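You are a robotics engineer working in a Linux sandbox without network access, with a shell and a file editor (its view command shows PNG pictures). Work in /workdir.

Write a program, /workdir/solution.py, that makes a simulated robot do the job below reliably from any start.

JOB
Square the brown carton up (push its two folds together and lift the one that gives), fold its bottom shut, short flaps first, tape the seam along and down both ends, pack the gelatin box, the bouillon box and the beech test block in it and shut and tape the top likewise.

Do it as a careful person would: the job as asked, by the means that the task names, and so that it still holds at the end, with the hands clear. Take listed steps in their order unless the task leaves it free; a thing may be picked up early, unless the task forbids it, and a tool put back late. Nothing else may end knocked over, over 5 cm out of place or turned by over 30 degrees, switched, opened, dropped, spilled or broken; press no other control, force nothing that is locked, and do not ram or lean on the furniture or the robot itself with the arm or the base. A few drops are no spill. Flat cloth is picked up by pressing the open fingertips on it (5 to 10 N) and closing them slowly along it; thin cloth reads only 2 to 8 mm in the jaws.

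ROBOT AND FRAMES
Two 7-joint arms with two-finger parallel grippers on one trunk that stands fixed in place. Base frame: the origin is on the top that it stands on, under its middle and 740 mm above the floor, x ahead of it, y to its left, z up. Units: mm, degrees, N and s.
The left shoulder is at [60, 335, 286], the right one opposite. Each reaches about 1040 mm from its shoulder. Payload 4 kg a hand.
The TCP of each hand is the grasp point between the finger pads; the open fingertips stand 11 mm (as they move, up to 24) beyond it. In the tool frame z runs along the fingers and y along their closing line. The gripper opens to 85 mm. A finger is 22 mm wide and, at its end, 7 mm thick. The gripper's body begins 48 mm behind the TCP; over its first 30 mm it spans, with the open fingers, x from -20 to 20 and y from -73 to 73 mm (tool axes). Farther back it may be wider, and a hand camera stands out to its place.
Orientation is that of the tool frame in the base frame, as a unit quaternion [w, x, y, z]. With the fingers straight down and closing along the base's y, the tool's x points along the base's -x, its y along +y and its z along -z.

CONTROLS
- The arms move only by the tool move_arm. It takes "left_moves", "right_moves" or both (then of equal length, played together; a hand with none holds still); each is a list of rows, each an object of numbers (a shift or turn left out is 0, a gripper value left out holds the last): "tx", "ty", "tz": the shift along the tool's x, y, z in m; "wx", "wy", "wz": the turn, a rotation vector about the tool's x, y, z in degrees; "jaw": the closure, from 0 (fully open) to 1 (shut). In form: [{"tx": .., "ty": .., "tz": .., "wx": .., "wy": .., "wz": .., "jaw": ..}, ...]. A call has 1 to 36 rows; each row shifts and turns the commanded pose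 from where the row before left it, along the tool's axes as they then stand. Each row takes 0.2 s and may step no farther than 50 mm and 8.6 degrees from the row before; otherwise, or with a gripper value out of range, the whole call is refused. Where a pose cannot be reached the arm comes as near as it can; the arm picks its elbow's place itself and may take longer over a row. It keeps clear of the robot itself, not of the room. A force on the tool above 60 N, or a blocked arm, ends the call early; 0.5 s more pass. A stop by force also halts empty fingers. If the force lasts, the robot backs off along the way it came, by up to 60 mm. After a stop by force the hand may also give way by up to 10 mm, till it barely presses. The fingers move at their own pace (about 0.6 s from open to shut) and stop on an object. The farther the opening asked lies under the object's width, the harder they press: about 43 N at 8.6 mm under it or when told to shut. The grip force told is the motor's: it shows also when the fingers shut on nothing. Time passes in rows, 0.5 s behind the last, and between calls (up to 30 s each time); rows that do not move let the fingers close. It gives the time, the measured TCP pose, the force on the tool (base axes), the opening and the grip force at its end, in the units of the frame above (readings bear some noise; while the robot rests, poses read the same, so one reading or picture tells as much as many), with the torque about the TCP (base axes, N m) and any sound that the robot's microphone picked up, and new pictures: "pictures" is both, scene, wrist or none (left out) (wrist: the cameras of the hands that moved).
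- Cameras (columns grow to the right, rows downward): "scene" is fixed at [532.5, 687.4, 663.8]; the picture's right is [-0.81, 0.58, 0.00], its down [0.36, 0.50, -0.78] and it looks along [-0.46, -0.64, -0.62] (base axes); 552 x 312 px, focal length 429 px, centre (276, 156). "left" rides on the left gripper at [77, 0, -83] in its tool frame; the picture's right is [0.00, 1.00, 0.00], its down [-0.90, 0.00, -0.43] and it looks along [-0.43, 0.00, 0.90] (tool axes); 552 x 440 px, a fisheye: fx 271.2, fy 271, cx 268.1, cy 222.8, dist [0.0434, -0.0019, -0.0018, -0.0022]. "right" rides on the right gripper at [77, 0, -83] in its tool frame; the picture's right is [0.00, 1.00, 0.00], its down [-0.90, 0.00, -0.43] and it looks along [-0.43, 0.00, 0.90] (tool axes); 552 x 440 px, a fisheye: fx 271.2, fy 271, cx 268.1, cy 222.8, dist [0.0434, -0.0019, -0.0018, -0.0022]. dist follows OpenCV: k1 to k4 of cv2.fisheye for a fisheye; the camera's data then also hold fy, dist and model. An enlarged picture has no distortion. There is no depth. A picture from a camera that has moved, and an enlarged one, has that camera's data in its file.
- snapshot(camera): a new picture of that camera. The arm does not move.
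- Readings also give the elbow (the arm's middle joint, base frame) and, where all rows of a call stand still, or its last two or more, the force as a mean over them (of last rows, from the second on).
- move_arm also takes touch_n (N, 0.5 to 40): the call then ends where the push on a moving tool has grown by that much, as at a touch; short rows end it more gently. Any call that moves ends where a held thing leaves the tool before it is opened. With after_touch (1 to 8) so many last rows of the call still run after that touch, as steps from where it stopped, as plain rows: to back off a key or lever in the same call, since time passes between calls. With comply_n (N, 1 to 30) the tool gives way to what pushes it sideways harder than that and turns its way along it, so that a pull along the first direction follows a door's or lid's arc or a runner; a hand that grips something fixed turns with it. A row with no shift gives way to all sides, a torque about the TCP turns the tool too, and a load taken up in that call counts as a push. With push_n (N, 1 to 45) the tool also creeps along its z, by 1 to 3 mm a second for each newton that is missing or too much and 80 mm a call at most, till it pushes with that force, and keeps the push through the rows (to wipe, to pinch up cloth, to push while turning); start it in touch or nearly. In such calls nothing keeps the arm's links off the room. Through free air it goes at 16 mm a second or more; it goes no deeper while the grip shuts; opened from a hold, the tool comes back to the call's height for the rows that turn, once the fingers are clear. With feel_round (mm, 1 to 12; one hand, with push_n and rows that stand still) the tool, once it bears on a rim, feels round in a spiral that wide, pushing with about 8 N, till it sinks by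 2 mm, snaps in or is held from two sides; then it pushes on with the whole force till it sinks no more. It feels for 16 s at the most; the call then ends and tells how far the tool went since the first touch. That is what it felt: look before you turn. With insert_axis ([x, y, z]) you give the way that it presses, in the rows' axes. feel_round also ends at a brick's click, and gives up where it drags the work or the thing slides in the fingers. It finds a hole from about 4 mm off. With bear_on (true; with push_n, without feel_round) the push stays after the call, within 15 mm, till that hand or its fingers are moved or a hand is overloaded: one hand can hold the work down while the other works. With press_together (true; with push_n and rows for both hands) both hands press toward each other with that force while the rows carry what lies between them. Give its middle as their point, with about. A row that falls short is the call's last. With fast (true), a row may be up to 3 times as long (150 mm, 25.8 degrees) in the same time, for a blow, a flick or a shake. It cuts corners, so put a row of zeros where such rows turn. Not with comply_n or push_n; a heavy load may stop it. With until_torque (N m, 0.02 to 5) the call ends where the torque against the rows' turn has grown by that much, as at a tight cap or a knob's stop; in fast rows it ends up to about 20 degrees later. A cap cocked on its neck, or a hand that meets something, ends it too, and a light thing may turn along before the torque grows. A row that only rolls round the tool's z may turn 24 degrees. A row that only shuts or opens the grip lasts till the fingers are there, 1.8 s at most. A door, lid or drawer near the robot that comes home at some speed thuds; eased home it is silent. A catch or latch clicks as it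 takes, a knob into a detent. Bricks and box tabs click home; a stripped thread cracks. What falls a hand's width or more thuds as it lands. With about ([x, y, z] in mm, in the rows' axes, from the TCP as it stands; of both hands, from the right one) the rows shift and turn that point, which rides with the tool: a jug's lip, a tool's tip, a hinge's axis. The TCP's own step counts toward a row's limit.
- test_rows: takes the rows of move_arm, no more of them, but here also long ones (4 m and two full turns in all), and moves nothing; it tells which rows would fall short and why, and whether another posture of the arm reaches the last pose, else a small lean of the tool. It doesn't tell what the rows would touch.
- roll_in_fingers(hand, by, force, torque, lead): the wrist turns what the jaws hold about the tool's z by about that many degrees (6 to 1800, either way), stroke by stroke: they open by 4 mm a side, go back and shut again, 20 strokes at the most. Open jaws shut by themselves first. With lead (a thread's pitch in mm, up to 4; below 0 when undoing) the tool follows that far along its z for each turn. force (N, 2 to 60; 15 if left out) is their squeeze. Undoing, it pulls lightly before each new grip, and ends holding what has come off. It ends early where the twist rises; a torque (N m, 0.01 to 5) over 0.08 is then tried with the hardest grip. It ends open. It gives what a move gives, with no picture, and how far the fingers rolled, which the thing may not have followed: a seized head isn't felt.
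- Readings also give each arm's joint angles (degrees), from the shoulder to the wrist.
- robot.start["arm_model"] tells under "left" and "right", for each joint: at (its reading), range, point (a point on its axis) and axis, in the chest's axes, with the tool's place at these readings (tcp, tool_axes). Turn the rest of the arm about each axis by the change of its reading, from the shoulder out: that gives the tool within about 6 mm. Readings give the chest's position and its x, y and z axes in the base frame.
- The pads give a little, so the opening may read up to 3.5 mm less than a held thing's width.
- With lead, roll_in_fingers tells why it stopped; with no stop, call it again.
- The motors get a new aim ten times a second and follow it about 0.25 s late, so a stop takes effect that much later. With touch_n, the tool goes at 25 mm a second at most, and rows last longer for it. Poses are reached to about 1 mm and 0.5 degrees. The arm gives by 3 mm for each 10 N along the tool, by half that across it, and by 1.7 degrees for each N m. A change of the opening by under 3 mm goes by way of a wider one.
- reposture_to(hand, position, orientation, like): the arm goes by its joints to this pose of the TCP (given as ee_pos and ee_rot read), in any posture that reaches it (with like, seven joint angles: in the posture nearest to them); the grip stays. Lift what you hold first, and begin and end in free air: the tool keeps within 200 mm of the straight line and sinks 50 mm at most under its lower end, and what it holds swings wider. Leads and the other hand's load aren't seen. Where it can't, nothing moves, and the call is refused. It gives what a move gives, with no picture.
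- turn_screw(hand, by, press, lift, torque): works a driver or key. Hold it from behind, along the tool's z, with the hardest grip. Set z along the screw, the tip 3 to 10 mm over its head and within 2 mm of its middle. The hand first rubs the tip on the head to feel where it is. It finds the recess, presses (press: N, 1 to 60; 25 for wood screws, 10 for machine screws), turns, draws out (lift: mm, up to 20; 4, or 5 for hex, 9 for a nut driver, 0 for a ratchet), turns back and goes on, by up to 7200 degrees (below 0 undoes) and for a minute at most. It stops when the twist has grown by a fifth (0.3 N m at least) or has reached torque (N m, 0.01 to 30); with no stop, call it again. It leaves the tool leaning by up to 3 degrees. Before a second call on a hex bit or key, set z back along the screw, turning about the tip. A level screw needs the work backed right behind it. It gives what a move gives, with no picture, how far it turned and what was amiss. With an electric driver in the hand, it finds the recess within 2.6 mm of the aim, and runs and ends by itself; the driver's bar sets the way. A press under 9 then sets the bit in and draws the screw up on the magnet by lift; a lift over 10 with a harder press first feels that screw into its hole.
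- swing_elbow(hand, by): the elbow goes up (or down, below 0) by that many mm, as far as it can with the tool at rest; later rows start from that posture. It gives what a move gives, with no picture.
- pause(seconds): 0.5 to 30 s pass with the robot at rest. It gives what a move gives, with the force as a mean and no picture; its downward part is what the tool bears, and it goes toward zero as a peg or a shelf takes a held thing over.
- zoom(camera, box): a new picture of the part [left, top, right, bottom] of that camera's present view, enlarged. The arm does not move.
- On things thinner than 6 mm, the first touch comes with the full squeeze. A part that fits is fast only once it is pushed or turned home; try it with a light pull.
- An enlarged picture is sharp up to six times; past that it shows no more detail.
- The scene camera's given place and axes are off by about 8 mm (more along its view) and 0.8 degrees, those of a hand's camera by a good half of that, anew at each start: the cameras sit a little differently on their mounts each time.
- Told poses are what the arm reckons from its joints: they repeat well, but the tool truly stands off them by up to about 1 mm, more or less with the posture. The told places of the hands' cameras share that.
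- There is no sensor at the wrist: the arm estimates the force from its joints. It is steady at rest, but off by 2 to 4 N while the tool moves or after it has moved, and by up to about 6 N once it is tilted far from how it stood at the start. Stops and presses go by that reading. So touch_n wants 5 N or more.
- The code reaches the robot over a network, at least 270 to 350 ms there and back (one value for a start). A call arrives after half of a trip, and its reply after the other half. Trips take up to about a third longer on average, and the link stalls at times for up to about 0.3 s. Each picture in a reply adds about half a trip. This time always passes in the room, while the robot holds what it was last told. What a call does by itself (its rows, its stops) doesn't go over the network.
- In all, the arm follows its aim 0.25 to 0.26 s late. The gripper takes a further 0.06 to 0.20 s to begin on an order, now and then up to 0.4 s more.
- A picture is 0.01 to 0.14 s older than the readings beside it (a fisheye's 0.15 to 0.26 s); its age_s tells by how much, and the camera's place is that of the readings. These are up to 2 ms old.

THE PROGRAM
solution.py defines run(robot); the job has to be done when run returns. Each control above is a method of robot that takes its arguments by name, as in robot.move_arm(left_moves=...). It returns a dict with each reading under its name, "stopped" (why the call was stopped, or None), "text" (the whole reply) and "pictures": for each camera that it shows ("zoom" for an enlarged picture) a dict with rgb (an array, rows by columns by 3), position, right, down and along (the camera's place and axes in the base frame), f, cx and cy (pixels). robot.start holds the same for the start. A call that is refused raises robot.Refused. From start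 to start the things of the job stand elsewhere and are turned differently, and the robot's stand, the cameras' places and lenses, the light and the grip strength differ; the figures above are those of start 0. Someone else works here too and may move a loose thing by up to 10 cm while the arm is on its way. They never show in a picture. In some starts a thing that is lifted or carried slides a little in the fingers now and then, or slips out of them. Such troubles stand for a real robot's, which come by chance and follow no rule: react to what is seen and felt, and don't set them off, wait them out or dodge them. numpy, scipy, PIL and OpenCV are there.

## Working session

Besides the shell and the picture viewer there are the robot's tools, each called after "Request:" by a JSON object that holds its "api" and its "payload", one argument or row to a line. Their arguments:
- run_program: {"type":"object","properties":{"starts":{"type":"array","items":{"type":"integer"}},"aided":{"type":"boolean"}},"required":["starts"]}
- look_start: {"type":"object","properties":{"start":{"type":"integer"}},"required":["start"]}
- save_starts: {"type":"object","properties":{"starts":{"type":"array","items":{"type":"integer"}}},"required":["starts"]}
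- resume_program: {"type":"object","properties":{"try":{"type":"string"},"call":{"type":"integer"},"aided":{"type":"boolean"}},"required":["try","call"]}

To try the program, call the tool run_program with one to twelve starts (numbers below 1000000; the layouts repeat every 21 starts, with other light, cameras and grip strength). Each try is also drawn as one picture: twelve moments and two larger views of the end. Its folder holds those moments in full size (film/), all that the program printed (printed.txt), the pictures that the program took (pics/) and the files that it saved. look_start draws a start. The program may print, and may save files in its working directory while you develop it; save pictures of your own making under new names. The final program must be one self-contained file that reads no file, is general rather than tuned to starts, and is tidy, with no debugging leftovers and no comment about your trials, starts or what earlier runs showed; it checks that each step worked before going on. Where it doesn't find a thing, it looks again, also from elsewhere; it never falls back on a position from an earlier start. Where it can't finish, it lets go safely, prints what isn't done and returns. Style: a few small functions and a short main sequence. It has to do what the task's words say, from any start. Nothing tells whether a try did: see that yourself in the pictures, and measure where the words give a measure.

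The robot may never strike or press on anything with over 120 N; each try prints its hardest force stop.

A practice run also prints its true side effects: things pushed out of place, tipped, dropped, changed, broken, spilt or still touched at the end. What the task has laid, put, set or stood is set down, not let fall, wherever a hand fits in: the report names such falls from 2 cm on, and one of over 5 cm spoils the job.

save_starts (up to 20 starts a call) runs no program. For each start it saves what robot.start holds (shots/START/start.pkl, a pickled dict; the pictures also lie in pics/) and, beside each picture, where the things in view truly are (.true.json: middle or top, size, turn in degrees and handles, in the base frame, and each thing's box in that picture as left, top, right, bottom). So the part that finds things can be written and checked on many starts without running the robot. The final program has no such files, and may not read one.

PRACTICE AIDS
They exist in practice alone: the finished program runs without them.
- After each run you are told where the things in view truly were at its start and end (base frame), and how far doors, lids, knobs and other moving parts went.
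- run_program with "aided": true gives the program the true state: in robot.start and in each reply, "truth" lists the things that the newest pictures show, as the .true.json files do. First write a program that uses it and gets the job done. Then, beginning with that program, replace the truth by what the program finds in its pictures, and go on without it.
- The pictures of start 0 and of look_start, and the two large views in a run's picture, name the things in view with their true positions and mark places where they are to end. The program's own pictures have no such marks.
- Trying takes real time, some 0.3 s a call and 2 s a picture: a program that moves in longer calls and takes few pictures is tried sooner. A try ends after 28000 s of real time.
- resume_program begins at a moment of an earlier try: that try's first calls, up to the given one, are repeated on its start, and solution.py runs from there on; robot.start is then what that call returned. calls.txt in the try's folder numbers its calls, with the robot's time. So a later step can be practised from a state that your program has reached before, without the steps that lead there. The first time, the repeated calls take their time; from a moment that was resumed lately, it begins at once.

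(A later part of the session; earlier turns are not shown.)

```bash
cd /workdir; cat src/f_job.py | head -330
```

```text
# ---------------------------------------------------------------- picking and placing

OVER_FLAPS = 200


def from_above(T, height=110):
    return [shifted(T, height * Z), T]


def first(options, what):
    for option in options:
        return option
    raise Failed(f"no arm can reach {what}")


def carry(arms, h, A, B, height=110):
    """Down to A, up again, across, and down to B."""
    return from_above(A) + arms.swing(h, shifted(A, height * Z), shifted(B, height * Z)) + [B]


def pick_up(scene, thing, h, grip, width, way=from_above):
    """Takes a thing in a posture that suits the way that the hand is to go from the grip's pose."""
    arms = scene.arms
    path = scene.approach(thing, lambda: {h: way(thing.pose @ grip)})[h]
    arms.set_opening([h], min(85, width + 32))
    arms.feel({h: path[:2]})
    if thing is scene.gun:
        arms.set_opening([h], 0)
    else:
        arms.close_gently(h, width)
    if not arms.grips(h) or not -6 < arms.opening(h) - width < 2:
        raise Failed(f"the fingers missed the {thing.name}")
    arms.held[h] = thing, grip
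    arms.shift([h], 110 * Z, step=20)


def put_down(scene, h, goal, height=110, slack=22):
    """Lowers the held thing till it stands, at most slack above the goal."""
    arms = scene.arms
    thing, grip = arms.held[h]
    arms.reach({h: from_above(goal @ grip, height)})
    if thing is scene.gun:
        grip = scene.grip_on_gun()
    if arms.move({h: shifted(goal @ grip, 22 * Z)}, step=10, touch_n=12):
        arms.move({h: shifted(goal @ grip, -6 * Z)}, step=3, touch_n=7)
    elif apart(arms.at(h), goal @ grip)[0] > slack:
        arms.move({h: shifted(goal @ grip, height * Z)}, step=20)
        raise Failed(f"the {thing.name} came down on something")
    thing.pose = goal
    del arms.held[h]
    arms.set_opening([h], arms.opening(h) + 8)
    arms.shift([h], height * Z, step=20)


def item_grips(arms, item, T, leans, depth, room=8, carton_pose=None):
    """The hands and grips with which the item can be taken at T, also with the open carton at carton_pose."""
    boxes = [thing.box() for thing in arms.standing() if thing is not item]
    if carton_pose is not None:
        boxes.append((shifted(carton_pose, 90 * Z), np.array([110, 121, 90]) + room / 2))
    for lean, h, out in itertools.product(leans, HANDS[::1 if T[1, 3] > 0 else -1], (X, -X)):
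        grip = pose((item.form[2] + 20 - depth) * Z, leaning(out, lean))
        hand = carried(T @ grip, hand_balls(item.form[1] + 12))
        if all(box_gap(hand, *box) > -3 for box in boxes) and arms.can(h, from_above(T @ grip), room):
            yield h, grip


def work_zone(scene):
    """Boxes round the parts of the bench that the carton and the hands will sweep before the packing is done."""
    carton, site = copy(scene.carton), pose(scene.site[:3, 3])
    zone = [spanning(site, [-138, -138, 0], [138, 138, 0])]
    if carton.stance != "upright":
        zone += [spanning(site, [0, -135, 0], [155, 135, 0]), spanning(site, [-45, -600, 0], [140, 600, 0])]
    if carton.stance == "lying":
        zone += [(T, carton.bounds()[1] + 15) for start in (carton.pose, scene.flat_place) for T in sliding(scene, start)]
        if carton.form[0] <= 18:
            carton.pose = scene.flat_place
        hand = carried(np.array(pinning(carton, *way_to_pin(scene.arms, carton))[:3]), hand_balls(0)).reshape(-1, 4)
        zone += [(lying_at(x, y, 0), np.full(3, min(r, 28) + 12)) for x, y, z, r in hand if z - r < 37]
    return zone


def in_the_way(item, T, zone, margin=0):
    return any(within(carried(T, item.solids(item.form)), box, margin).any() for box in zone)


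def free_places(scene, item, radius):
    """Places for the item outside the work zone and a hand's width from other things, those near the site first."""
    zone = work_zone(scene) + [(T, half + [25, 40, 0]) for T, half in (t.box() for t in scene.arms.standing() if t is not item)]
    spots = GRID[::2, ::2][(scene.open_bench & (norm(GRID - scene.site[:3, 3], axis=2) < radius))[::2, ::2]]
    spots = spots[within(spots, scene.bench, -36) & ~np.any([within(spots, box, 25) for box in zone], 0)]
    for p, yaw in itertools.product(sorted(spots, key=lambda p: norm(p - scene.site[:3, 3])), range(0, 180, 45)):
        T = lying_at(*p[:2], yaw)
        if not in_the_way(item, T, zone, 5) and scene.arms.room(carried(T, item.balls())) > 10:
            yield T


def ways_to_pack(scene, item, T, carton_pose, room):
    """The hands, grips and slots that take the item from T into the carton, with the hand's camera over its middle."""
    for h, grip in item_grips(scene.arms, item, T, (0, 10, -10), 14, room, carton_pose):
        slot = item.packed() @ lying_at(0, 0, 180 * (grip[0, 0] < 0))
        if scene.arms.can(h, carry(scene.arms, h, T @ grip, carton_pose @ slot @ grip, OVER_FLAPS), room):
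            yield h, grip, slot


def shift_item(scene, item, places):
    """Takes the item to the first of the places that a hand can carry it to."""
    arms = scene.arms
    arms.rest(*HANDS)
    grips = list(item_grips(arms, item, item.pose, (0, 20, -20, 35), 20))
    goals = (place @ lying_at(0, 0, yaw) for place in places for yaw in (0, 180))
    h, grip, goal = first(((h, grip, goal) for goal in goals for h, grip in grips if arms.can(h, [goal @ grip], 18)
                           and arms.can(h, carry(arms, h, item.pose @ grip, goal @ grip))), f"a free place for the {item.name}")
    pick_up(scene, item, h, grip, item.form[1], lambda T: carry(arms, h, T, goal @ grip))
    put_down(scene, h, goal)
    scene.find(item, [scene.picture(h)])


def places_to_pack_from(scene, item, carton_pose):
    return (T for T in free_places(scene, item, 470) if any(ways_to_pack(scene, item, T, carton_pose, 15)))


def set_aside(scene, item):
    """Takes an item out of the carton's way, if possible to where it can be packed from."""
    if in_the_way(item, item.pose, work_zone(scene)):
        in_reach = (T for T in free_places(scene, item, 950) if any(item_grips(scene.arms, item, T, (0, 20), 20, 40, scene.site)))
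        shift_item(scene, item, itertools.chain(places_to_pack_from(scene, item, scene.site), in_reach))


def pack(scene, item):
    arms, carton = scene.arms, scene.carton
    if item not in arms.things:
        return
    arms.rest(*HANDS)
    if not any(ways_to_pack(scene, item, item.pose, carton.pose, 3)):
        shift_item(scene, item, places_to_pack_from(scene, item, carton.pose))
    h, grip, slot = first(ways_to_pack(scene, item, item.pose, carton.pose, 3), f"the {item.name}")
    pick_up(scene, item, h, grip, item.form[1], lambda T: carry(arms, h, T, carton.pose @ slot @ grip, OVER_FLAPS))
    scene.approach(carton, lambda: {h: from_above(carton.pose @ slot @ grip, OVER_FLAPS)})
    put_down(scene, h, carton.pose @ slot, OVER_FLAPS, 86 - item.form[2])
    if not scene.is_packed(item, scene.picture(h)):
        raise Failed(f"the {item.name} does not show in the carton")


# ---------------------------------------------------------------- setting the carton up

def sliding(scene, start):
    """The flat carton's way to its place. It turns with the fingers only while it slides, so a short way gets a detour."""
    detour = max(0, 80 - apart(start, scene.flat_place)[0]) * SIDE[scene.gun_hand] * Y
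    return [shifted(between(start, scene.flat_place, k / 4), detour * sin(45 * k)) for k in range(5)]


def drag_into_place(scene):
    """Slides the flat carton under the fingertips to where both hands reach its folds."""
    arms, carton = scene.arms, scene.carton

    def way(grip):
        return from_above(carton.pose @ grip, 170) + [T @ grip for T in sliding(scene, carton.pose)[1:]]

    for slack in (1, 1.2, 1.5, 2.5):
        if near(carton.pose, scene.flat_place, 14 * slack, 4 * slack):
            return
        arms.rest(*HANDS)
        grips = [pose([x, 0, 14], leaning(out, 0)) for x in (0, -60, 60) for out in (X, -X, Y, -Y)]
        h, grip = first(((h, grip) for grip in grips for h in HANDS if arms.can(h, way(grip))), "the flat carton")
        path = scene.approach(carton, lambda: {h: way(grip)})[h]
        arms.move({h: shifted(path[1], 90 * Z)})
        arms.feel({h: shifted(path[1], 18 * Z)})
        arms.move({h: path[1]}, step=4)
        arms.move({h: path[2:]}, step=10, angle=3)
        arms.shift([h], 100 * Z)
        carton.pose = scene.flat_place
        scene.look_at_carton()
    raise Failed("the flat carton does not follow the fingers")


def against(point, out, lean, depth, forward):
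    """Shut fingers whose flank touches point from the side out, depth above their tips, the wrist tipped ahead."""
    ahead = unit(X - out * out[0])
    R = leaning(out, lean)
    R = axes(R[:, 2] * cos(forward) - ahead * sin(forward), R[:, 0])
    return pose(point - R @ [-11, 0, 22 - depth], R)


def at_low_fold(carton, angle, push):
    """The hand that backs the fold which stays on the bench, while the walls stand at this angle."""
    e, late = carton.pose[:3, 0], max(0, angle - 50)
    return against(carton.low_fold() + (push - BOARD * sin(angle)) * e + (5 + late / 5) * Z, -e, 0.7 * late, 0, 32 + late / 4)


def at_high_fold(carton, angle, push=0):
    """The hand on the fold that gives: under it with the fingers' flank, and past upright with their tips."""
    e = carton.pose[:3, 0]
    foot = carton.low_fold() + (LENGTH - push) * e + BOARD * Z
    along, normal = cos(angle) * e + sin(angle) * Z, sin(angle) * e - cos(angle) * Z
    lean, depth = np.interp(angle, [0, 40], [0, 10]), np.interp(angle, [2, 20, 45], [0.4, 8, 14])
    T = against(foot + WIDTH * along + BOARD * normal, e, lean, depth, 32)
    return T if angle < 90 else touching(foot + (WIDTH - 18) * along + BOARD * normal, T[:3, :3], -normal)


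def fold_hands(carton):
    """The hand for the fold that gives, and the hand for the other fold."""
    return HANDS[::1 if carton.pose[1, 0] > 0 else -1]


def push_open(scene):
    """Pushes the two folds together and lifts the one that gives."""
    arms, carton = scene.arms, scene.carton
    if carton.form[0] > 18:
        return
    drag_into_place(scene)
    (lifter, stopper), low, high = fold_hands(carton), partial(at_low_fold, carton), partial(at_high_fold, carton)
    arms.set_opening(HANDS, 0)
    paths = scene.approach(carton, lambda: {stopper: from_above(low(2, -15), 90) + [low(55, 0), low(88, 0)],
                                            lifter: from_above(high(2, -15), 90) + [high(55), high(88)]})
    arms.feel({h: path[:2] for h, path in paths.items()})
    arms.move({stopper: low(2, 12), lifter: high(2, 14)}, step=3)
    arms.move({lifter: [high(10, 13), high(20, 11)]}, step=3)
    sweep = [(a, np.interp(a, [20, 55], [3, 0])) for a in np.r_[20:88:16j]] + [(a, 0) for a in np.r_[80:22:9j]] + [(22, -15)]
    arms.move({stopper: [low(*place) for place in sweep], lifter: [high(*place) for place in sweep]}, step=14)
    arms.shift(HANDS, 90 * Z)
    carton.open_to(33)
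    scene.look_at_carton()
    if carton.form[0] <= 18:
        raise Failed("the fold did not give")


def pinning(carton, swing, lean):
    """The path on which the fingertips pin a lower flap to the bench. They come from ahead, or from swing further round."""
    e, ahead = carton.pose[:3, 0], carton.pose[:3, 1] * np.sign(carton.pose[0, 1])
    R = leaning(e * sin(swing) - ahead * cos(swing), -lean)
    T = touching(carton.low_fold() + 98 * e + np.copysign(112, cos(swing)) * ahead + BOARD * Z, R, -Z)
    return [shifted(T, 8 * Z - 50 * R[:, 2]), shifted(T, 8 * Z)] + 3 * [shifted(T, -7 * Z)]


def way_to_pin(arms, carton):
    def fits(way):
        return any(room > 0 for _, room, _, _ in arms.ways(fold_hands(carton)[1], pinning(carton, *way), True, 100))

    return first(filter(fits, [(0, 52), (152, 58), (152, 62), (152, 65), (160, 65)]), "a flap to pin")


def square_up(scene):
    """Pins a flap to the bench and takes the walls past upright, as they spring back."""
    arms, carton = scene.arms, scene.carton
    if carton.form[0] > 72:
        return
    (lifter, pinner), high = fold_hands(carton), partial(at_high_fold, carton)
    arms.set_opening(HANDS, 0)
    way = way_to_pin(arms, carton)
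    paths = scene.approach(carton, lambda: {pinner: pinning(carton, *way),
                                            lifter: from_above(high(carton.form[0] - 6, -15), 90) + [high(55), high(88), high(135)]})
    arms.feel({h: path[:2] for h, path in paths.items()})
    arms.move({pinner: paths[pinner][2]}, step=3)
    arms.move({lifter: [high(a) for a in np.linspace(carton.form[0] - 6, 127, 20)]})
    arms.move({lifter: [high(a) for a in range(129, 144, 2)]}, touch_n=10)
    arms.move({lifter: [high(a) for a in np.linspace(128, 70, 9)] + [high(70, -20)]})
    arms.move({lifter: shifted(arms.aim[lifter], 60 * Z), pinner: paths[pinner][1]}, step=12)
    arms.move({pinner: paths[pinner][0]})
    carton.open_to(80)
    scene.look_at_carton()
    if carton.form[0] <= 72:
        raise Failed("the carton does not stay open")


def roll_over(scene, grasp, start, end, goal, stance):
    """Holds the carton between both hands at grasp, rolls it about the line between them and sets it down at goal.

    start and end tell where the hands' cameras point: 0 is ahead, 90 up and 180 back.
    """
    arms, carton = scene.arms, scene.carton
    half = (LENGTH if abs(carton.pose[1, 0]) > 0.7 else WIDTH) / 2 + BOARD

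    def hand(h, angle, gap):
        out, camera, lean = SIDE[h] * Y, X * cos(angle) + Z * sin(angle), 15 * cos(angle)
        R = axes(-out * cos(lean) - camera * sin(lean), camera)
        return pose(out * (half + gap + 11 * abs(sin(lean))) - 22.5 * R[:, 2], R)

    def plan():
        point, yaw = carried(carton.pose, grasp[None])[0], (bearing(carton.pose[:3, 0]) + 45) % 90 - 45
        frame = pose(point, turn(Z, yaw))
        corners = carried(inv(frame) @ carton.pose, carton.solids(carton.form).reshape(-1, 3))
        paths = {h: [frame @ hand(h, start, gap) for gap in (38, 10, -8)] for h in HANDS}
        for share in np.linspace(0, 1, max(abs(end - start) // 6, 8)):
            low = (corners @ turn(Y, (start - end) * share).T).min(0)
            x, y, _ = point + (goal - point) * share
            x = max(x + 55 * sin(180 * share) ** 0.7, 92 - low[0])
            frame = pose([x, y, 12 - low[2]], turn(Z, yaw * (1 - share)))
            for h in HANDS:
                paths[h].append(frame @ hand(h, start + (end - start) * share, -8))
        return paths

    arms.set_opening(HANDS, 25)
    paths = scene.approach(carton, plan)
    arms.move({h: path[:2] for h, path in paths.items()})
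    arms.move({h: path[2] for h, path in paths.items()}, step=4)
    if (arms.give("left") - arms.give("right"))[1] < 6:
        raise Failed("the hands do not feel the carton between them")
    arms.move({h: path[3:] for h, path in paths.items()}, step=12)
    arms.shift(HANDS, -16 * Z, step=3, touch_n=7)
    arms.move({h: shifted(arms.aim[h], 48 * SIDE[h] * Y) for h in HANDS}, step=6)
    centre = turn(Y, start - end) @ (carton.box()[0][:3, 3] - carried(carton.pose, grasp[None])[0]) + goal
    carton.pose = lying_at(*centre[:2], 90 * round(bearing(carton.pose[:3, 0]) / 90))
    form = carton.form if stance == carton.stance else np.array([90.0, 0, 0])
    carton.stance, carton.form = stance, form
    scene.look_at_carton()
    if abs(carton.form[2] - form[2]) > 35:
        raise Failed("the carton does not stand with its open flaps up")


def stand_on_its_top(scene):
    if scene.carton.stance != "lying":
        return
    if scene.carton.pose[0, 1] < 0:
        roll_over(scene, np.array([0, 28, 102]), 0, 90, 232 * X, "inverted")
    else:
        roll_over(scene, np.array([0, 22, 114]), 90, 0, scene.site[:3, 3], "inverted")


def turn_upright(scene):
    if scene.carton.stance != "upright":
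        roll_over(scene, 98 * Z, 180, 0, scene.site[:3, 3], "upright")


def off_site(scene):
    """How far the carton, whose two ends are alike, is shifted and turned from the site."""
    if apart(scene.carton.pose, scene.site)[1] > 110:
        scene.carton.pose = scene.carton.pose @ lying_at(0, 0, 180)
    return apart(scene.carton.pose, scene.site)
```

```bash
cd /workdir; cat src/f_job.py | tail -n +331; cat src/g_main.py src/z_dev.py
```

```text
def bring_back_to_site(scene):
    distance, angle = off_site(scene) if scene.carton.stance != "lying" else (0, 0)
    if (distance > 20 or angle > 8) and angle < 45:
        roll_over(scene, (scene.carton.rim - 45) * Z, 90, 90, scene.site[:3, 3], scene.carton.stance)


def slide_to_site(scene):
    """Takes the standing carton by a long flap and slides it round till it stands as the site does."""
    arms, carton = scene.arms, scene.carton

    def way(grip):
        return from_above(carton.pose @ grip, 70) + [
            shifted(between(carton.pose, scene.site, k / 10), 3 * (k < 10) * Z) @ grip for k in range(1, 11)]

    for slack in (1, 1, 1.5):
        if np.less(off_site(scene), (12 * slack, 5 * slack)).all():
            return
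        h = OTHER[scene.gun_hand]
        arms.rest(scene.gun_hand)
        arms.set_opening([h], 45)
        grips = [pose([0, 77 * side, carton.rim], turn(X, side * carton.form[2])) @ pose(63 * Z, leaning(out, 0))
                 for side in (-1, 1) for out in (X, -X)]
        grip = first((grip for grip in grips if arms.can(h, way(grip))), "the carton's flap")
        path = scene.approach(carton, lambda: {h: way(grip)})[h]
        arms.feel({h: path[:2]})
        arms.set_opening([h], 0)
        arms.move({h: path[2:]}, step=15, angle=5)
        arms.set_opening([h], 45)
        arms.shift([h], 70 * Z)
        carton.pose = scene.site
        scene.look_at_carton()
    raise Failed("the carton does not turn with the hand")


# ---------------------------------------------------------------- flaps and tape

def on_flaps(scene, kind, angles, inside=False):
    """Paths on which the fingertips of the two hands follow a pair of flaps through these angles."""
    carton, paths = scene.carton, {}
    axis, half, drop, radius, leans, thick = {"short": (X, LENGTH / 2, BOARD, 55, (12, 12), 4),
                                              "long": (Y, WIDTH / 2, 0, 50, (10, 26), 1)}[kind]
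    axis = axis * np.sign((carton.pose[:3, :3] @ axis) @ [1, SIDE[scene.gun_hand], 0])
    for h, out, lean in zip((OTHER[scene.gun_hand], scene.gun_hand), (-axis, axis), leans):
        paths[h] = []
        for a in angles:
            along, normal = Z * cos(a) - out * sin(a), out * cos(a) + Z * sin(a)
            R = leaning(out, np.interp(a, [-30, 25, 100, 150], [0, lean, lean, 0]))
            point = half * out + (carton.rim - drop) * Z + radius * along + (0 if inside else thick) * normal
            paths[h].append(carton.pose @ touching(point, R, normal if inside else -normal))
    return paths


def bend_flaps(scene, kind, start, end, back):
    """Bends a pair of flaps from start to end and follows them back. Returns False if they jam on the way."""
    arms, inside = scene.arms, end < start

    def sweep(a, b):
        return on_flaps(scene, kind, np.linspace(a, b, int(abs(b - a) / 8) + 2), inside)

    arms.set_opening(HANDS, 25 if kind == "short" else 42)
    paths = scene.approach(scene.carton, lambda: {
        h: from_above(shifted(path[0], (0 if inside else 25) * path[0][:3, 0] * [1, 1, 0]), 70) + path
        for h, path in sweep(start, end).items()})
    free = arms.move(paths, step=20, touch_n=18)
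    if free:
        arms.move(sweep(end, back))
    arms.move({h: shifted(arms.aim[h], (scene.carton.rim + 130 - arms.aim[h][2, 3]) * Z) for h in HANDS}, step=20)
    return free


def spread_long_flaps(scene):
    if not bend_flaps(scene, "long", scene.carton.form[2] + 20, -80, -30):
        raise Failed("the long flaps do not bend outward")
    scene.carton.form[2] = -40
    scene.look_at_carton()


def fold_flaps(scene):
    """Overbends the short flaps so that they stay level, then creases the long ones over them."""
    carton = scene.carton
    if carton.form[2] > 15:
        spread_long_flaps(scene)
    bend_flaps(scene, "short", min(carton.form[1], 60) - 5, 168, 85)
    carton.form[1] = 90
    if not bend_flaps(scene, "long", carton.form[2] - 12, 91, 30):
        raise Failed("the long flaps jam on the short ones")
    carton.form[2] = 45
    scene.look_at_carton()


class Taping:
    """Poses and moves of the hand with the tape gun. Places are the roller's, from the middle of the seam."""

    END = LENGTH / 2 + BOARD + Gun.ROLLER_RADIUS
    DOWN, PUSH = -47, 8

    def __init__(self, scene, grip):
        self.arms, self.h, self.carton = scene.arms, scene.gun_hand, scene.carton
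        self.grip, self.offset = grip, np.zeros(3)

    def seam(self):
        return self.carton.pose @ pose((self.carton.rim + 2.5) * Z + self.offset)

    def tool(self, x, z, tilt, force=0 * Z):
        """The aim at which the roller presses with that force, as the arm gives."""
        roller = self.seam() @ pose([x, 0, z], axes(Y, Z * sin(tilt) - X * cos(tilt)))
        T, force = roller @ inv(Gun.ROLLER) @ self.grip, self.carton.pose[:3, :3] @ force
        lever = roller[:3, 3] - T[:3, 3]
        return shifted(T, 0.45 * force + 3e-5 * np.cross(np.cross(lever, force), lever))

    def outline(self):
        return [self.tool(*place) for place in (
            (-self.END - 16, 18, -22), (-self.END - 16, self.DOWN, -22), (-self.END, 12, -22), (-5, 12, -22),
            (0, 12, -22), (self.END, 12, 15), (self.END, self.DOWN, 15), (self.END, self.DOWN, -8), (self.END + 40, 20, 0))]

    def press(self, x, z, tilt, normal):
        """Rolls to a place, and corrects the carton's place by where the roller bears on it."""
        for _ in range(5):
            self.arms.move({self.h: self.tool(x, z, tilt, -self.PUSH * normal)}, step=5, angle=3)
            roller = inv(self.seam()) @ self.arms.at(self.h) @ inv(self.grip) @ Gun.ROLLER
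            miss = normal @ (roller[:3, 3] - [x, 0, z])
            self.offset += miss * normal
            if abs(miss) < 1.5 + 2 * abs(normal[0]):
                return
        raise Failed("the roller does not bear on the carton")

    def start(self):
        """Up the first end and along the first half of the seam."""
        arms, h, top = self.arms, self.h, Gun.ROLLER_RADIUS
        arms.feel({h: self.outline()[:2]})
        for z in (self.DOWN, -8):
            self.press(-self.END, z, -22, -X)
        arms.move({h: [self.tool(-113, 6, -22), self.tool(-110, top - 1, -22)]}, step=3)
        for x in (-100, -55, -5):
            self.press(x, top, -22, Z)

    def finish(self):
        """Along the second half of the seam and down the other end, where tipping the gun back cuts the tape."""
        arms, h, top = self.arms, self.h, Gun.ROLLER_RADIUS
        for x, tilt in ((30, -18), (70, -2), (105, 15)):
            self.press(x, top, tilt, Z)
        corner = [self.tool(self.END - top + 15 * sin(a), 14 * cos(a), 15) for a in (0, 30, 60, 90)]
        arms.move({h: corner + [self.tool(self.END + 2, -8, 15)]}, step=4)
        for z in (-10, self.DOWN):
            self.press(self.END, z, 15, X)
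        for tilt in range(8, -17, -6):
            blade = max(0, 13.8 * cos(tilt) - 24 * sin(tilt) - top)
            arms.move({h: self.tool(self.END + blade, self.DOWN, tilt, -self.PUSH * X)}, angle=3)
            if "snap" in arms.reply["text"]:
                break
        arms.shift([h], 45 * self.carton.pose[:3, 0], step=8)
        arms.shift([h], 100 * Z)


def holding(carton, x, y, height, aside=1):
    """A hand whose fingertips press on the long flaps: square across the seam, or leant aside for the tape gun."""
    R = leaning(heading(-43 * aside), 24 + 15 * aside)
    return carton.pose @ touching(np.array([x, y, carton.rim + 2.5 + height]), R, -Z)


def hold_shut(scene, holder, postures):
    """Presses the long flaps down, and sees where that has left the carton."""
    arms, carton = scene.arms, scene.carton
    holds = [(62, 0, 100, 0), (62, 0, 24, 0), (62, 0, 22), (62, 0, -16)]
    arms.move(scene.approach(carton, lambda: {holder: [holding(carton, *hold) for hold in holds]}, postures), step=6, angle=5)
    shut = copy(carton)
    shut.form = np.array([carton.form[0], 90, 90])
    found = scene.fit(shut, [scene.picture(holder)], [carton.pose])
    if not (2 < arms.give(holder)[2] < 10.5 and found and near(found[0], carton.pose, 22, 9)):
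        raise Failed("the long flaps do not lie shut under the fingers")
    carton.pose, carton.form = found[0], shut.form


def look_at_end(scene, end):
    """A picture of the seam and of one end of the carton."""
    arms, carton = scene.arms, scene.carton

    def views():
        for h, across, height in itertools.product(HANDS[::1 if edge[1] > -end * 120 else -1], (0, -70, 70), (270, 330)):
            eye = carried(carton.pose, np.array([[end * 240, across, carton.rim + height]]))[0]
            for up in (end * X, -Y, Y):
                yield h, view(eye, edge, carton.pose[:3, :3] @ up)

    edge = carried(carton.pose, np.array([[end * LENGTH / 2, 0, carton.rim]]))[0]
    arms.rest(*HANDS)
    return scene.picture_from(*first(((h, T) for h, T in views() if arms.can(h, [T], 35)), "a view of the carton's end"))


def is_taped(carton, picture, end):
    """Whether one half of the seam and the wall below it look unlike the bare card beside them."""
    looks = np.dstack([picture.tint, 0.5 * np.log(picture.grey + 4.0)])
    on_top = [(end * x, carton.rim + 3) for x in range(0, 101, 5)]
    on_wall = [(end * (LENGTH / 2 + BOARD), carton.rim - down) for down in range(14, 31, 2)]
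    for places in (on_top, on_wall):
        lines = carried(carton.pose, np.array([[[x, y, z] for x, z in places] for y in (-12, 12, -40, 40)]))
        seen = picture.sample(looks, lines)
        if np.mean(norm(seen[:2] - seen[2:], axis=2).max(0) > 0.13) < 0.85:
            return False
    return True


def tape_seam(scene):
    """One hand holds the long flaps shut while the other draws the tape over them and down both ends."""
    arms, carton, gun = scene.arms, scene.carton, scene.gun
    h, holder = scene.gun_hand, OTHER[scene.gun_hand]
    arms.rest(*HANDS)
    grips = [pose([x, 0, 31], leaning(X, -lean)) for lean, x in ((45, 28), (45, 8), (52, -10), (58, -24), (68, -24), (25, 28))]
    grip = first((grip for grip in grips if arms.can(h, from_above(gun.pose @ grip))
                  and arms.can(h, Taping(scene, grip).outline())), "the tape gun")
    pick_up(scene, gun, h, grip, 22)
    if not gun.fell:
        gun.home = gun.pose
    taping, ahead, beside = Taping(scene, grip), (62, 0, -16), (15, -55, -5)
    postures = arms.best_postures({h: taping.outline(), holder: [holding(carton, *hold) for hold in 4 * [ahead] + 5 * [beside]]})
    hold_shut(scene, holder, postures)
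    arms.reach({h: taping.outline()}, postures)
    taping.grip = scene.grip_on_gun()
    taping.start()
    arms.shift([holder], 40 * Z, step=6)
    arms.move({holder: [holding(carton, 50, -58, 35), holding(carton, 15, -55, 12)]}, step=15, opening=17)
    arms.move({holder: holding(carton, *beside)}, step=4)
    taping.grip = scene.grip_on_gun()
    taping.finish()
    arms.move({holder: holding(carton, 15, -60, 60)}, step=10)
    arms.rest(holder)
    put_down(scene, h, gun.home)
    pictures = {end: look_at_end(scene, end) for end in (-1, 1)}
    scene.find(carton, list(pictures.values()))
    if not all(is_taped(carton, picture, end) for end, picture in pictures.items()):
        raise Failed("the tape does not lie along the seam and down both ends")


# ---------------------------------------------------------------- the job

def steps(scene):
    yield "find the things", Scene.survey
    for item in scene.items:
        yield f"move the {item.name} out of the way", partial(set_aside, item=item)
    yield "bring the carton within reach", drag_into_place
    yield "push the carton open", push_open
    yield "square it up", square_up
    yield "stand it bottom up", stand_on_its_top
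    yield "turn it for taping", slide_to_site
    yield "fold the bottom shut", fold_flaps
    yield "tape the bottom", tape_seam
    yield "turn the carton over", turn_upright
    yield "open the top wide", spread_long_flaps
    for item in scene.items:
        yield f"pack the {item.name}", partial(pack, item=item)
    yield "fold the top shut", fold_flaps
    yield "tape the top", tape_seam


def let_go(scene):
    """Draws empty hands back, returns what a hand holds to where it took it, and rests the arms."""
    arms = scene.arms
    for h in HANDS:
        if h not in arms.held:
            if arms.reply[h + "_finger_force"] > 2.5:
                arms.set_opening([h], min(85, arms.opening(h) + 12))
            with suppress(Failed):
                upright = arms.aim[h][2, 2] < -0.9
                arms.shift([h], -max(70, upright * (250 - arms.aim[h][2, 3])) * arms.aim[h][:3, 2], step=10)
    arms.rest(*HANDS)
    for h, (thing, _) in list(arms.held.items()):
        put_down(scene, h, thing.pose)
    arms.rest(*HANDS)


def recover(scene):
    """Lets go, looks where everything is, and puts right what has strayed."""
    let_go(scene)
    if scene.site is None:
        return
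    arms, carton = scene.arms, scene.carton
    pictures = [picture for h in HANDS for picture in scene.look_round(h)]
    scene.find(carton, pictures)
    for item in scene.loose_items():
        if carton.stance == "upright" and not scene.recognise(item, pictures):
            arms.rest(*HANDS)
            centre = carton.pose[:3, 3]
            scene.is_packed(item, scene.picture_from(scene.gun_hand, view(centre + 400 * Z, centre, SIDE[scene.gun_hand] * Y)))
    scene.find_all(pictures)
    for item in scene.loose_items():
        set_aside(scene, item)
    bring_back_to_site(scene)


def attempt(scene, step, tries=7):
    """Does a step, and begins it anew after a mishap."""
    for k in range(tries):
        try:
            if k:
                recover(scene)
            return step(scene)
        except (Failed, scene.robot.Refused) as mishap:
            if k == tries - 1:
                raise
            print(f"Trying again: {mishap}.")


def run(robot):
    scene = Scene(robot)
    to_do = list(steps(scene))
    try:
        while to_do:
            attempt(scene, to_do[0][1])
            del to_do[0]
    except (Failed, robot.Refused) as mishap:
        print(f"Gave up: {mishap}. Not done: {'; '.join(name for name, _ in to_do)}.")
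    with suppress(Failed, robot.Refused):
        let_go(scene)
# ---- development wrapper (never part of the final file)
import pickle, time, glob, traceback, sys
np.set_printoptions(precision=1, suppress=True, linewidth=190)
exec(open('/workdir/dev/config.py').read())
class Spy:
    def __init__(s, robot):
        s.r, s.start, s.n, s.truth, s.fresh, s.Refused = robot, robot.start, 0, {}, set(), robot.Refused
        s.dry = robot.__class__.__name__ == 'Dry'
        s.log = open('/tmp/log.txt' if s.dry else 'log.txt', 'w', buffering=1)
    def say(s, *a): print(*a, file=s.log)
    def move_arm(s, **kw):
        s.n += 1; r = s.r.move_arm(**kw)
        extra = [l[:90] for l in r['text'].split('\n') if l and not l.startswith(('left_', 'right_', 'chest', 'clock', 'pictures')) and 'joints allow' not in l]
        s.say(f"  #{s.n} t={r['clock']:.0f}", *[f"{h[0]}{np.array(r[h+'_ee_pos'])} F{np.round(r[h+'_ft_force']).astype(int)} w={r[h+'_grip_width']}/{r[h+'_finger_force']:.0f}" for h in HANDS if h + '_moves' in kw], *extra)
        if not s.dry and WATCH and any(f.name in WATCH for f in traceback.extract_stack()):
            cam = s.r.start['pictures'].get('scene') or s.__dict__.setdefault('cam', None) or s.r.snapshot(camera='scene')['pictures']['scene']; s.cam = cam
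            d = s.focus() - cam['position']; u, v = (cam['f'] * (d @ cam[k]) / (d @ cam['along']) + cam[c] for k, c in (('right', 'cx'), ('down', 'cy')))
            u, v = np.clip(u, 50, 500), np.clip(v, 36, 275); s.r.zoom(camera='scene', box=[int(u - 48), int(v - 34), int(u + 48), int(v + 34)])
            for h in WATCH_HANDS: s.r.snapshot(camera=h)
        return r
    def reposture_to(s, **kw):
        try: r = s.r.reposture_to(**kw)
        except s.Refused as e: s.say('  REFUSED', kw['hand'], np.round(kw['position']), np.round(kw['like']), e); raise
        s.n += 1; h = kw['hand']; q = np.array(r[h + '_joint angles'])
        s.say(f"  #{s.n} t={r['clock']:.0f} hop {h[0]}{np.round(r[h+'_ee_pos']).astype(int)} q={q.round().astype(int)} off={np.abs(q-kw['like']).max():.0f}", r['stopped'] or '', *[np.round(kw['like'])] * bool(np.abs(q-kw['like']).max() > 10))
        return r
    def snapshot(s, camera):
        s.n += 1; r = s.r.snapshot(camera=camera)
        for t in r.get('truth') or []: s.truth[t['name'].replace('brown carton', 'c').strip()] = dict(t, n=s.n)
        return r
def true_state(spy, thing, since):
    t = {k: v for k, v in spy.truth.items() if v['n'] >= since}
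    if isinstance(thing, Item) and thing.name in t:
        v = t[thing.name]; yaw = v["yaw"] + 90 * (thing.form[0] < thing.form[1])
        if thing.pose is not None: yaw += 180 * (heading(yaw) @ thing.pose[:3, 0] < 0)
        return lying_at(*v['centre'][:2], yaw), thing.form
    if isinstance(thing, Gun) and 'red tape gun' in t:
        v = t['red tape gun']; return lying_at(*v['centre'][:2], v['yaw']) @ pose([-89.2, -18.4, 0]), thing.form
    if isinstance(thing, Carton) and 'c' in t:
        A = spy.truth; v = t['c']; c = np.array(v['centre'], float)
        walls = sorted([(A[k]['n'], 180 - A[k]['now'] if 'back' in k else A[k]['now']) for k in A if k.endswith('wall')])
        a = walls[-1][1] if walls else thing.form[0]
        if thing.stance == 'lying': return lying_at(*c[:2], v['yaw']) @ pose(75 * cos(a) * X), np.array([a, 0, 0])
        end = 'top' if thing.stance == 'upright' else 'bottom'; sg = 1 if end == 'top' else -1
        flaps = [np.mean([A[k]['now'] for k in (f'c {w} {end} flap' for w in ws) if k in t] or [thing.form[i + 1]]) for i, ws in enumerate((('left', 'right'), ('front', 'back')))]
        T = lying_at(*c[:2], v['yaw']); sg = np.sign((inv(T) @ thing.pose)[1, 3])
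        T = T @ pose([75 * cos(a), sg * (75 * sin(a) + 2), 0])
        return T @ lying_at(0, 0, 180 * (T[:3, 0] @ thing.pose[:3, 0] < 0)), np.array([a if sg > 0 else 180 - a, *flaps])
class DevScene(Scene):
    def picture(s, h, masked=True):
        if s.robot.dry: return None
        shot = s.robot.snapshot(camera=h)['pictures'][h]; balls = np.vstack([TRUNK, *map(s.arms.balls, HANDS)])[:999 * masked]
        p = Picture(shot, balls).correct(*s.calibration[h]); p.n = s.robot.n
        pickle.dump((h, {k: v for k, v in shot.items()}, balls), open(f'shot{p.n:03d}.pkl', 'wb'))
        return p
    def grip_on_gun(s):
        before = s.arms.held[s.gun_hand][1]
        if s.robot.dry: return before
        g = Scene.grip_on_gun(s); D = before @ inv(g); t = s.robot.truth.get('red tape gun', {})
        s.robot.say('GRIP roller moved', (D @ Gun.ROLLER - Gun.ROLLER)[:3, 3], 'tip', turn_of(D[:3, :3])[1].round(1),
                    'true centre', carried(g @ inv(s.arms.at(s.gun_hand)), np.array([t['centre']], float))[0] if t.get('n') == s.robot.n else '')
        return g
    def is_packed(s, item, p):
        ok = Scene.is_packed(s, item, p); s.robot.say("PACKED", item.name, p.n, ok); return ok
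    def recognise(s, thing, pictures):
        if s.robot.dry: return True
        before = thing.pose, thing.form.copy(); t0 = time.process_time()
        ok = Scene.recognise(s, thing, pictures); seen = thing.pose, thing.form
        if before[0] is not None: thing.pose, thing.form = before
        true = true_state(s.robot, thing, min(p.n for p in pictures)); thing.pose, thing.form = seen
        msg = f"see {thing.name} {[p.n for p in pictures]} ok={ok} q={np.round(s.quality,2).tolist()} {time.process_time()-t0:.1f}s"
        if ok: msg += f" at {thing.pose[:2,3]} {bearing(thing.pose[:3,0]):.1f} {thing.form}"
        if true and ok: D = inv(true[0]) @ thing.pose; msg += f" ERR {D[:2,3]} {bearing(D[:3,0]):.1f} true form {true[1]}"
        s.robot.say(msg)
        s.cases.append(dict(name=thing.name, stance=getattr(thing, 'stance', None), before=before, true=true, shots=[p.n for p in pictures], step=s.step))
        if USE_TRUTH and true: thing.pose, thing.form = true; return True
        if USE_TRUTH and before[0] is not None: thing.pose, thing.form = before; return True
        return ok
_print = print
def print(*a, **k):
    if a and str(a[0]).startswith('Trying again'): SPY[0].say('MISHAP', a[0][14:], *[f.name for f in traceback.extract_tb(sys.exc_info()[2])][1:])
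    _print(*a, **k)
SPY = [None]
def zoom_at(robot, camera, point, half):
    r = robot.snapshot(camera=camera); cam = r['pictures'][camera]; d = point - cam['position']
    x, y, z = (d @ cam[k] for k in ('right', 'down', 'along')); rho = np.hypot(x, y)
    k = cam['f'] / z if camera == 'scene' else cam['f'] * np.arctan2(rho, z) * (1 + 0.04 * np.arctan2(rho, z) ** 2) / rho
    u, v = np.clip(k * x + cam['cx'], half, 551 - half), np.clip(k * y + cam['cy'], half, cam['rgb'].shape[0] - 1 - half)
    robot.zoom(camera=camera, box=[int(u - half), int(v - half * 0.8), int(u + half), int(v + half * 0.8)])
    return {t['name']: t for t in r.get('truth') or []}
def state_of(scene):
    a = scene.arms
    return dict(n=scene.robot.n, reply={k: v for k, v in a.reply.items() if k not in ('pictures', 'truth')}, aim=a.aim, furniture=a.furniture, truth=scene.robot.truth,
                things=[(t.pose, t.form, getattr(t, 'stance', None), t in a.things) for t in [scene.carton, scene.gun, *scene.items]],
                start={k: v for k, v in scene.robot.start.items() if k not in ('pictures', 'truth')},
                scene={k: getattr(scene, k) for k in ('calibration', 'bench', 'open_bench', 'site', 'gun_hand')})
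def restore(spy, st):
    spy.start, spy.n, spy.truth = st['start'], st['n'], st['truth']; scene = DevScene(spy); a = scene.arms
    a.reply, a.aim, a.furniture = st['reply'], dict(st['aim']), st['furniture']; scene.__dict__.update(st['scene'])
    for t, (T, form, stance, there) in zip(list(a.things), st['things']):
        t.pose, t.form = T, form if len(form) else t.form
        if stance: t.stance = stance
        if not there: a.things.remove(t)
    scene.gun.home = scene.gun.pose
    scene.flat_place = lying_at(215, 0, 90) if scene.gun_hand == 'left' else lying_at(230, 0, -90)
    return scene
def run(robot, resume=None, stop=None):
    resume, stop = resume or RESUME, stop or STOP
    spy = SPY[0] = Spy(robot); k0 = 0; t0 = time.time()
    if resume:
        k0 = resume[1]; scene = restore(spy, pickle.load(open(glob.glob(f'/workdir/runs/{resume[0]}')[0] + f'/state{k0:02d}.pkl', 'rb')))
    else: scene = DevScene(spy)
    scene.cases = []; spy.focus = lambda: next(((scene.arms.at(h) @ inv(g) @ (Gun.ROLLER if t is scene.gun else np.eye(4)))[:3, 3] for h, (t, g) in scene.arms.held.items()), scene.carton.box()[0][:3, 3])
    if EXP:
        scene.arms.reply = robot.start; scene.arms.aim = {h: scene.arms.at(h) for h in HANDS}; scene.step = k0
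        g = dict(globals(), scene=scene, spy=spy, robot=robot, arms=scene.arms, carton=scene.carton)
        try: exec(open(f'/workdir/dev/{EXP}.py').read(), g)
        except Exception: spy.say(traceback.format_exc(limit=-4)); print('EXP FAILED')
        return
    for k, (name, step) in enumerate([*steps(scene), ('end', None)]):
        if k < k0: continue
        if not spy.dry: pickle.dump(state_of(scene), open(f'state{k:02d}.pkl', 'wb'))
        if k >= stop or not step: break
        scene.step = k; spy.say(f"STEP {k} {name}: call {spy.n} clock {scene.arms.reply['clock']:.0f} real {time.time()-t0:.0f}")
        try: attempt(scene, step, 1 if spy.dry else RETRY or 1)
        except Exception as e:
            spy.say(traceback.format_exc(limit=-4)); print('FAILED', k, name, repr(e)[:200]); break
        finally:
            if not spy.dry: pickle.dump(scene.cases, open('cases.pkl', 'wb'))
    print('reached', k, 'call', spy.n, 'clock', round(scene.arms.reply['clock']), 'real', round(time.time() - t0))
_is_taped = is_taped
def is_taped(carton, p, end):
    ok = _is_taped(carton, p, end); SPY[0].say('TAPED', end, p.n, ok); pickle.dump((carton.pose, carton.stance, end), open(f'taped{p.n}.pkl', 'wb')); return ok or not STRICT
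```

```bash
cd /workdir; cat dev/mk.sh dev/mm.sh dev/marg.py dev/lib.py dev/lg.sh dev/ed.py; cat dev/dry.py | head -80; cat dev/config.py; ls runs | tail -30
```

```text
#!/bin/bash
# mk.sh 'RESUME=..;STOP=..'  -> development build
cd /workdir; echo "STRICT=False; EXP=None; RESUME=None; STOP=99; USE_TRUTH=True; RETRY=False; WATCH=(); WATCH_HANDS=(); $1" > dev/config.py; cat src/*.py > solution.py; python3 -m py_compile solution.py
#!/bin/bash
# mm.sh : reads lines "RUN FROM TO [python]" and runs marg.py on each
cd /workdir; export OMP_NUM_THREADS=1
xargs -d '\n' -P2 -I{} bash -c 'set -f; o=$(timeout 500 python3 dev/marg.py $0 2>&1 | grep -v -e WHY -e prefix -e "trunk other" | tr "\n" " "); echo "$o"' {} | sed -E 's/ +/ /g; s/reached 18 call [0-9]+ clock//; s/sc.site=lying_at//; s/real [0-9]+//'
"""marg.py RUN FROM TO [python]: dry run; tells small joint play / room of each worked path, and how held things travel"""
import sys;sys.path.insert(0,'/workdir/dev')
import dry2
from dry2 import *
OUT=[];TR={}
def who():
    f=sys._getframe(2)
    while f.f_code.co_name in('reach','approach','best_postures','picture_from','<listcomp>','bp'): f=f.f_back
    g=f
    while g and 'scene' not in g.f_locals: g=g.f_back
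    return f"{g.f_locals['scene'].step}{f.f_code.co_name[:4]}"
def culprit(s,h,r):
    B=s.chain[h].balls(r,s.body(h));c=[]
    for i in range(1,B.shape[1]):
        b=B[:,i:i+1];c+=[(box_gap(b,*x).min(),f'F{k}@{i}') for k,x in enumerate(s.furniture)]
        if i>2: c+=[(ball_gap(b,TRUNK).min(),f'T@{i}')]
        if i<12: c+=[(box_gap(b,*t.box()).min(),f'{t.name[:3]}@{i}') for t in s.standing()]+[((b[...,2]-b[...,3]).min(),'top')]
    return min(c+[(ball_gap(B[:,11:],B[:,:4]).min(),'self'),(ball_gap(B[:,12:24],B[:,4:9]).min(),'self2')])[1]
_bp=Arms.best_postures
def bp(s,paths):
    q=_bp(s,paths)
    for h,path in paths.items():
        ch=s.chain[h];r=ch.follow(subdivided([path],40,10)[0],q[h][None])
        if not len(r): OUT.append(f'{who()}.{h[0]}:lost'); continue
        P=np.minimum(r[0]-ch.low,ch.high-r[0]).min(0);room=s.clearance(h,r[0],True,True).min()
        if P.min()<1 or room<6: OUT.append(f'{who()}.{h[0]}:'+''.join(f'j{j+1}' for j in range(7) if P[j]<1)+f'r{room:.0f}'+culprit(s,h,r[0])*int(room<6))
    return q
Arms.best_postures=bp
_hop=Arms.hop
def hop(s,h,T,q):
    if h in s.held:
        t=TR.setdefault('t',[0,0,0]);t[0]=max(t[0],T[2,3]);t[1]+=1.1+np.abs(q-s.joints(h)).max()/21
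    return _hop(s,h,T,q)
Arms.hop=hop
_put=dry2.put_down
def put(scene,h,goal,*a):
    t,g=scene.arms.held[h];_put(scene,h,goal,*a);z,sec,_=TR.pop('t')
    if t is scene.gun or z>270 or sec>12: OUT.append(f"[{scene.step}{t.name[:3]} {h[0]}{np.degrees(np.arccos(-g[2,2])):.0f} z{z:.0f} {sec:.0f}s]")
dry2.put_down=put
_restore=dry2.restore
def restore(spy,st):
    sc=_restore(spy,st)
    if st['n']<45: sc.site,sc.flat_place=sites(sc)
    exec(' '.join(sys.argv[4:]),globals(),dict(sc=sc));return sc
def sites(sc):
    c=copy(sc);c.map_bench=c.find_all=lambda p:0;c.take_stock([]);return c.site,c.flat_place
dry2.restore=restore
d=sys.argv[1];k=int(sys.argv[2]);st=pickle.load(open(f'/workdir/runs/{d}/state{k:02d}.pkl','rb'));print(d[-7:],*sys.argv[4:],end=' ')
run(Dry(st['start'],st['reply']),(d,k),int(sys.argv[3]))
print('  ',*OUT,*[f'near{k[0]}{k[1]}-{k[2]}:{v}' for k,v in dry2.NEAR.items() if v<8])
import sys,glob,pickle,json
for f in sorted(glob.glob('/workdir/src/[a-y]*.py')): exec(compile(open(f).read(),f,'exec'))
np.set_printoptions(precision=1,suppress=True,linewidth=170)
def state(run,k): return pickle.load(open(f'/workdir/runs/{run}/state{k:02d}.pkl','rb'))
def shot(run,n):
    h,s,b=pickle.load(open(f'/workdir/runs/{run}/shot{n:03d}.pkl','rb')); p=Picture(s,b).correct(*state(run,int(sorted(glob.glob(f'/workdir/runs/{run}/state*'))[-1][-6:-4]))['scene']['calibration'][h]); p.rgb=flat(s); return p
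def flat(s):
    angle=np.arccos(RAYS[...,2]); scale=np.polyval([*s['dist'][::-1],1],angle**2)/np.sinc(angle/np.pi)
    return cv2.remap(s['rgb'],(RAYS[...,:2]*scale[...,None]*(s['f'],s['fy'])+(s['cx'],s['cy'])).astype(np.float32),None,cv2.INTER_CUBIC)
def pic(path):
    s=json.load(open(path[:-4]+'.json')); s['rgb']=cv2.imread(path)[...,::-1].copy(); return s
def load(run,k):
    import types
    st=state(run,k); sc=Scene(types.SimpleNamespace(start=st['start'])); a=sc.arms
    a.reply,a.aim,a.furniture=st['reply'],dict(st['aim']),st['furniture']; sc.__dict__.update(st['scene'])
    for t,(T,form,stance,there) in zip(list(a.things),st['things']):
        t.pose,t.form=T,form if len(form) else t.form
        if stance: t.stance=stance
    return sc
def best(arms,h,path,n=150):
    ch=arms.chain[h]; path=subdivided([path],40,10)[0]; runs=ch.follow(path,np.random.RandomState(0).uniform(ch.low,ch.high,(n,7))*0.85)
    if not len(runs): return 0,-99,-99,None
    play=np.minimum(runs-ch.low,ch.high-runs).min((1,2)); room=arms.clearance(h,runs.reshape(-1,7),True,True).reshape(len(runs),-1).min(1)
    i=np.argmax(np.minimum(play,room/2)); return len(runs),round(play[i]),round(room[i]),runs[i]
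#!/bin/bash
# lg.sh RUN [from-step] [hops] : compact log
sed -n "/STEP ${2:-}/,\$p" /workdir/runs/$1/log.txt | if [ -z "$3" ]; then grep -v ' hop .*off=[0-9] $'; else cat; fi | grep -E '^( +#|  REF|[A-Za-z<])' | grep -v '^Traceback' | sed -E 's/stopped in row ([0-9]+) \((.)[a-z]* hand\): the force on the tool changed.*/TOUCH \2\1/; s/true form/true/; s/ +/ /g; s/\[ /[/g; s/ \]/]/g; s/ok=True //; s/ [0-9.]+s at/ at/; s/hardest press.*//; s/it found no way there; nothing moved//; s/; the c[a-z ]*$//; s/ true \[\]//; s/stops so far.*//' | cut -c1-160
import glob
def sub(old,new,count=1):
    hits=[f for f in glob.glob('/workdir/src/*.py') if old in open(f).read()]
    assert len(hits)==1,(hits,old[:70])
    s=open(hits[0]).read();assert count==0 or s.count(old)==count,(s.count(old),old[:70]);open(hits[0],'w').write(s.replace(old,new))
def span(a,b,new):
    hits=[f for f in glob.glob('/workdir/src/[a-y]*.py') if a in open(f).read()]
    assert len(hits)==1,(hits,a[:70])
    s=open(hits[0]).read();assert s.count(a)==1,a;i=s.index(a);j=s.index(b,i) if b else len(s);open(hits[0],'w').write(s[:i]+new+s[j:])
"""Kinematic stand-in for the robot: python3 dev/dry.py START|state.pkl [file]"""
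import sys,runpy,copy
sys.path.insert(0,'/workdir/dev')
from plan import *
def state(src):
    if ':' not in src: return pickle.load(open(f'/workdir/shots/{src}/start.pkl','rb'))
    import glob
    run,call=src.split(':');run=glob.glob(f'/workdir/runs/{run}*')[0]
    t=float(open(run+'/calls.txt').read().split('\n')[int(call)-1].split()[1])
    return [a for a in pickle.load(open(run+'/aims.pkl','rb')) if a[0]['clock']<=t+0.06][-1][0]
class Dry:
    class Refused(Exception): pass
    def __init__(s,src):
        s.start=state(src);s.s=dict(s.start);s.s['text']='';s.s['stopped']=None
        d=pickle.load(open('/workdir/shots/0/start.pkl','rb'));s.pics=d['pictures']
        s.kin={h:Kin(d['arm_model'][h],np.array(d['chest position'])) for h in HANDS};s.dry=True
    def set(s,h,q,T):
        s.s[h+'_joint angles']=list(q);s.s[h+'_ee_pos']=list(T[:3,3]);s.s[h+'_ee_rot']=quat(T[:3,:3])
    def move_arm(s,**kw):
        s.s['text']=''
        for h in HANDS:
            rows=kw.get(h+'_moves')
            if not rows: continue
            T=pose(s.s[h+'_ee_pos'],unquat(s.s[h+'_ee_rot']));q=s.s[h+'_joint angles']
            for r in rows:
                T=T@pose([1000*r.get(k,0) for k in('tx','ty','tz')],Rot.from_rotvec(np.radians([r.get(k,0) for k in('wx','wy','wz')])).as_matrix())
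                q,e=s.kin[h].ik(T,q)
                if e>2: s.s['text']=f'!!!! {h} SHORT {e:.0f}'
                if 'jaw' in r: s.s[h+'_grip_width']=round(85*(1-r['jaw']),1)
            s.set(h,q,T);n=len(rows)
        s.s['clock']+=0.2*n+0.8
        return dict(s.s)
    def reposture_to(s,hand,position,orientation,like=None):
        T=pose(position,unquat(orientation));q,e=s.kin[hand].ik(T,like or s.s[hand+'_joint angles']);s.set(hand,q,T);s.s['clock']+=4;return dict(s.s)
    def pause(s,seconds): s.s['clock']+=seconds;return dict(s.s)
    def test_rows(s,**kw): return {'text':'dry'}
    def snapshot(s,camera): return {'pictures':s.pics,'truth':[]}
    def zoom(s,camera,box): return {'pictures':{'zoom':s.pics['scene']},'truth':[]}
if __name__=='__main__':
    runpy.run_path(sys.argv[2] if len(sys.argv)>2 else '/workdir/solution.py')['run'](Dry(sys.argv[1]))
STRICT=False; EXP=None; RESUME=None; STOP=99; USE_TRUTH=True; RETRY=False; WATCH=(); WATCH_HANDS=(); 
048_start0
049_start3
050_start0
050_start12
050_start2
050_start3
051_start0
052_start0
053_start0
053_start12
053_start2
053_start3
054_start0
055_start0
056_start1
056_start12
056_start14
056_start2
057_start22
057_start23
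057_start25
057_start26
057_start27
057_start28
057_start30
057_start33
057_start35
057_start37
057_start39
057_start40
```

```bash
cd /workdir; dev/mk.sh ''; time (printf '057_start26 16 17\n057_start28 7 8\n057_start30 7 8\n057_start33 16 17\n056_start2 1 99\n056_start14 1 99\n' | dev/mm.sh)
```

```text
start26 reached 17 call 400 clock 1261  
start28 reached 8 call 181 clock 618  
start30 reached 8 call 163 clock 555  7roll.l:r-3tap@11 near7hl-tap:-7 
start33 reached 17 call 458 clock 1434  
start14  970  5push.r:r3F4@11 6squa.l:j4r22 [10tap r45 z485 22s] 11roll.r:r-2tap@11 [13gel l0 z283 12s] 14pick.l:r5T@19 [14bou l0 z278 7s] [15bee r10 z295 8s] [17tap r45 z493 20s] 
_start2  1038  [1gel l20 z140 12s] 6squa.l:j4r22 10pick.r:j4r31 [10tap r58 z508 24s] [13gel l0 z306 9s] [14bou r10 z327 16s] [15bee l0 z328 9s] 17pick.r:j4r31 17put_.r:j4r40 [17tap r58 z473 24s] 
real	0m53.921s
user	1m33.769s
sys	0m0.939s
```

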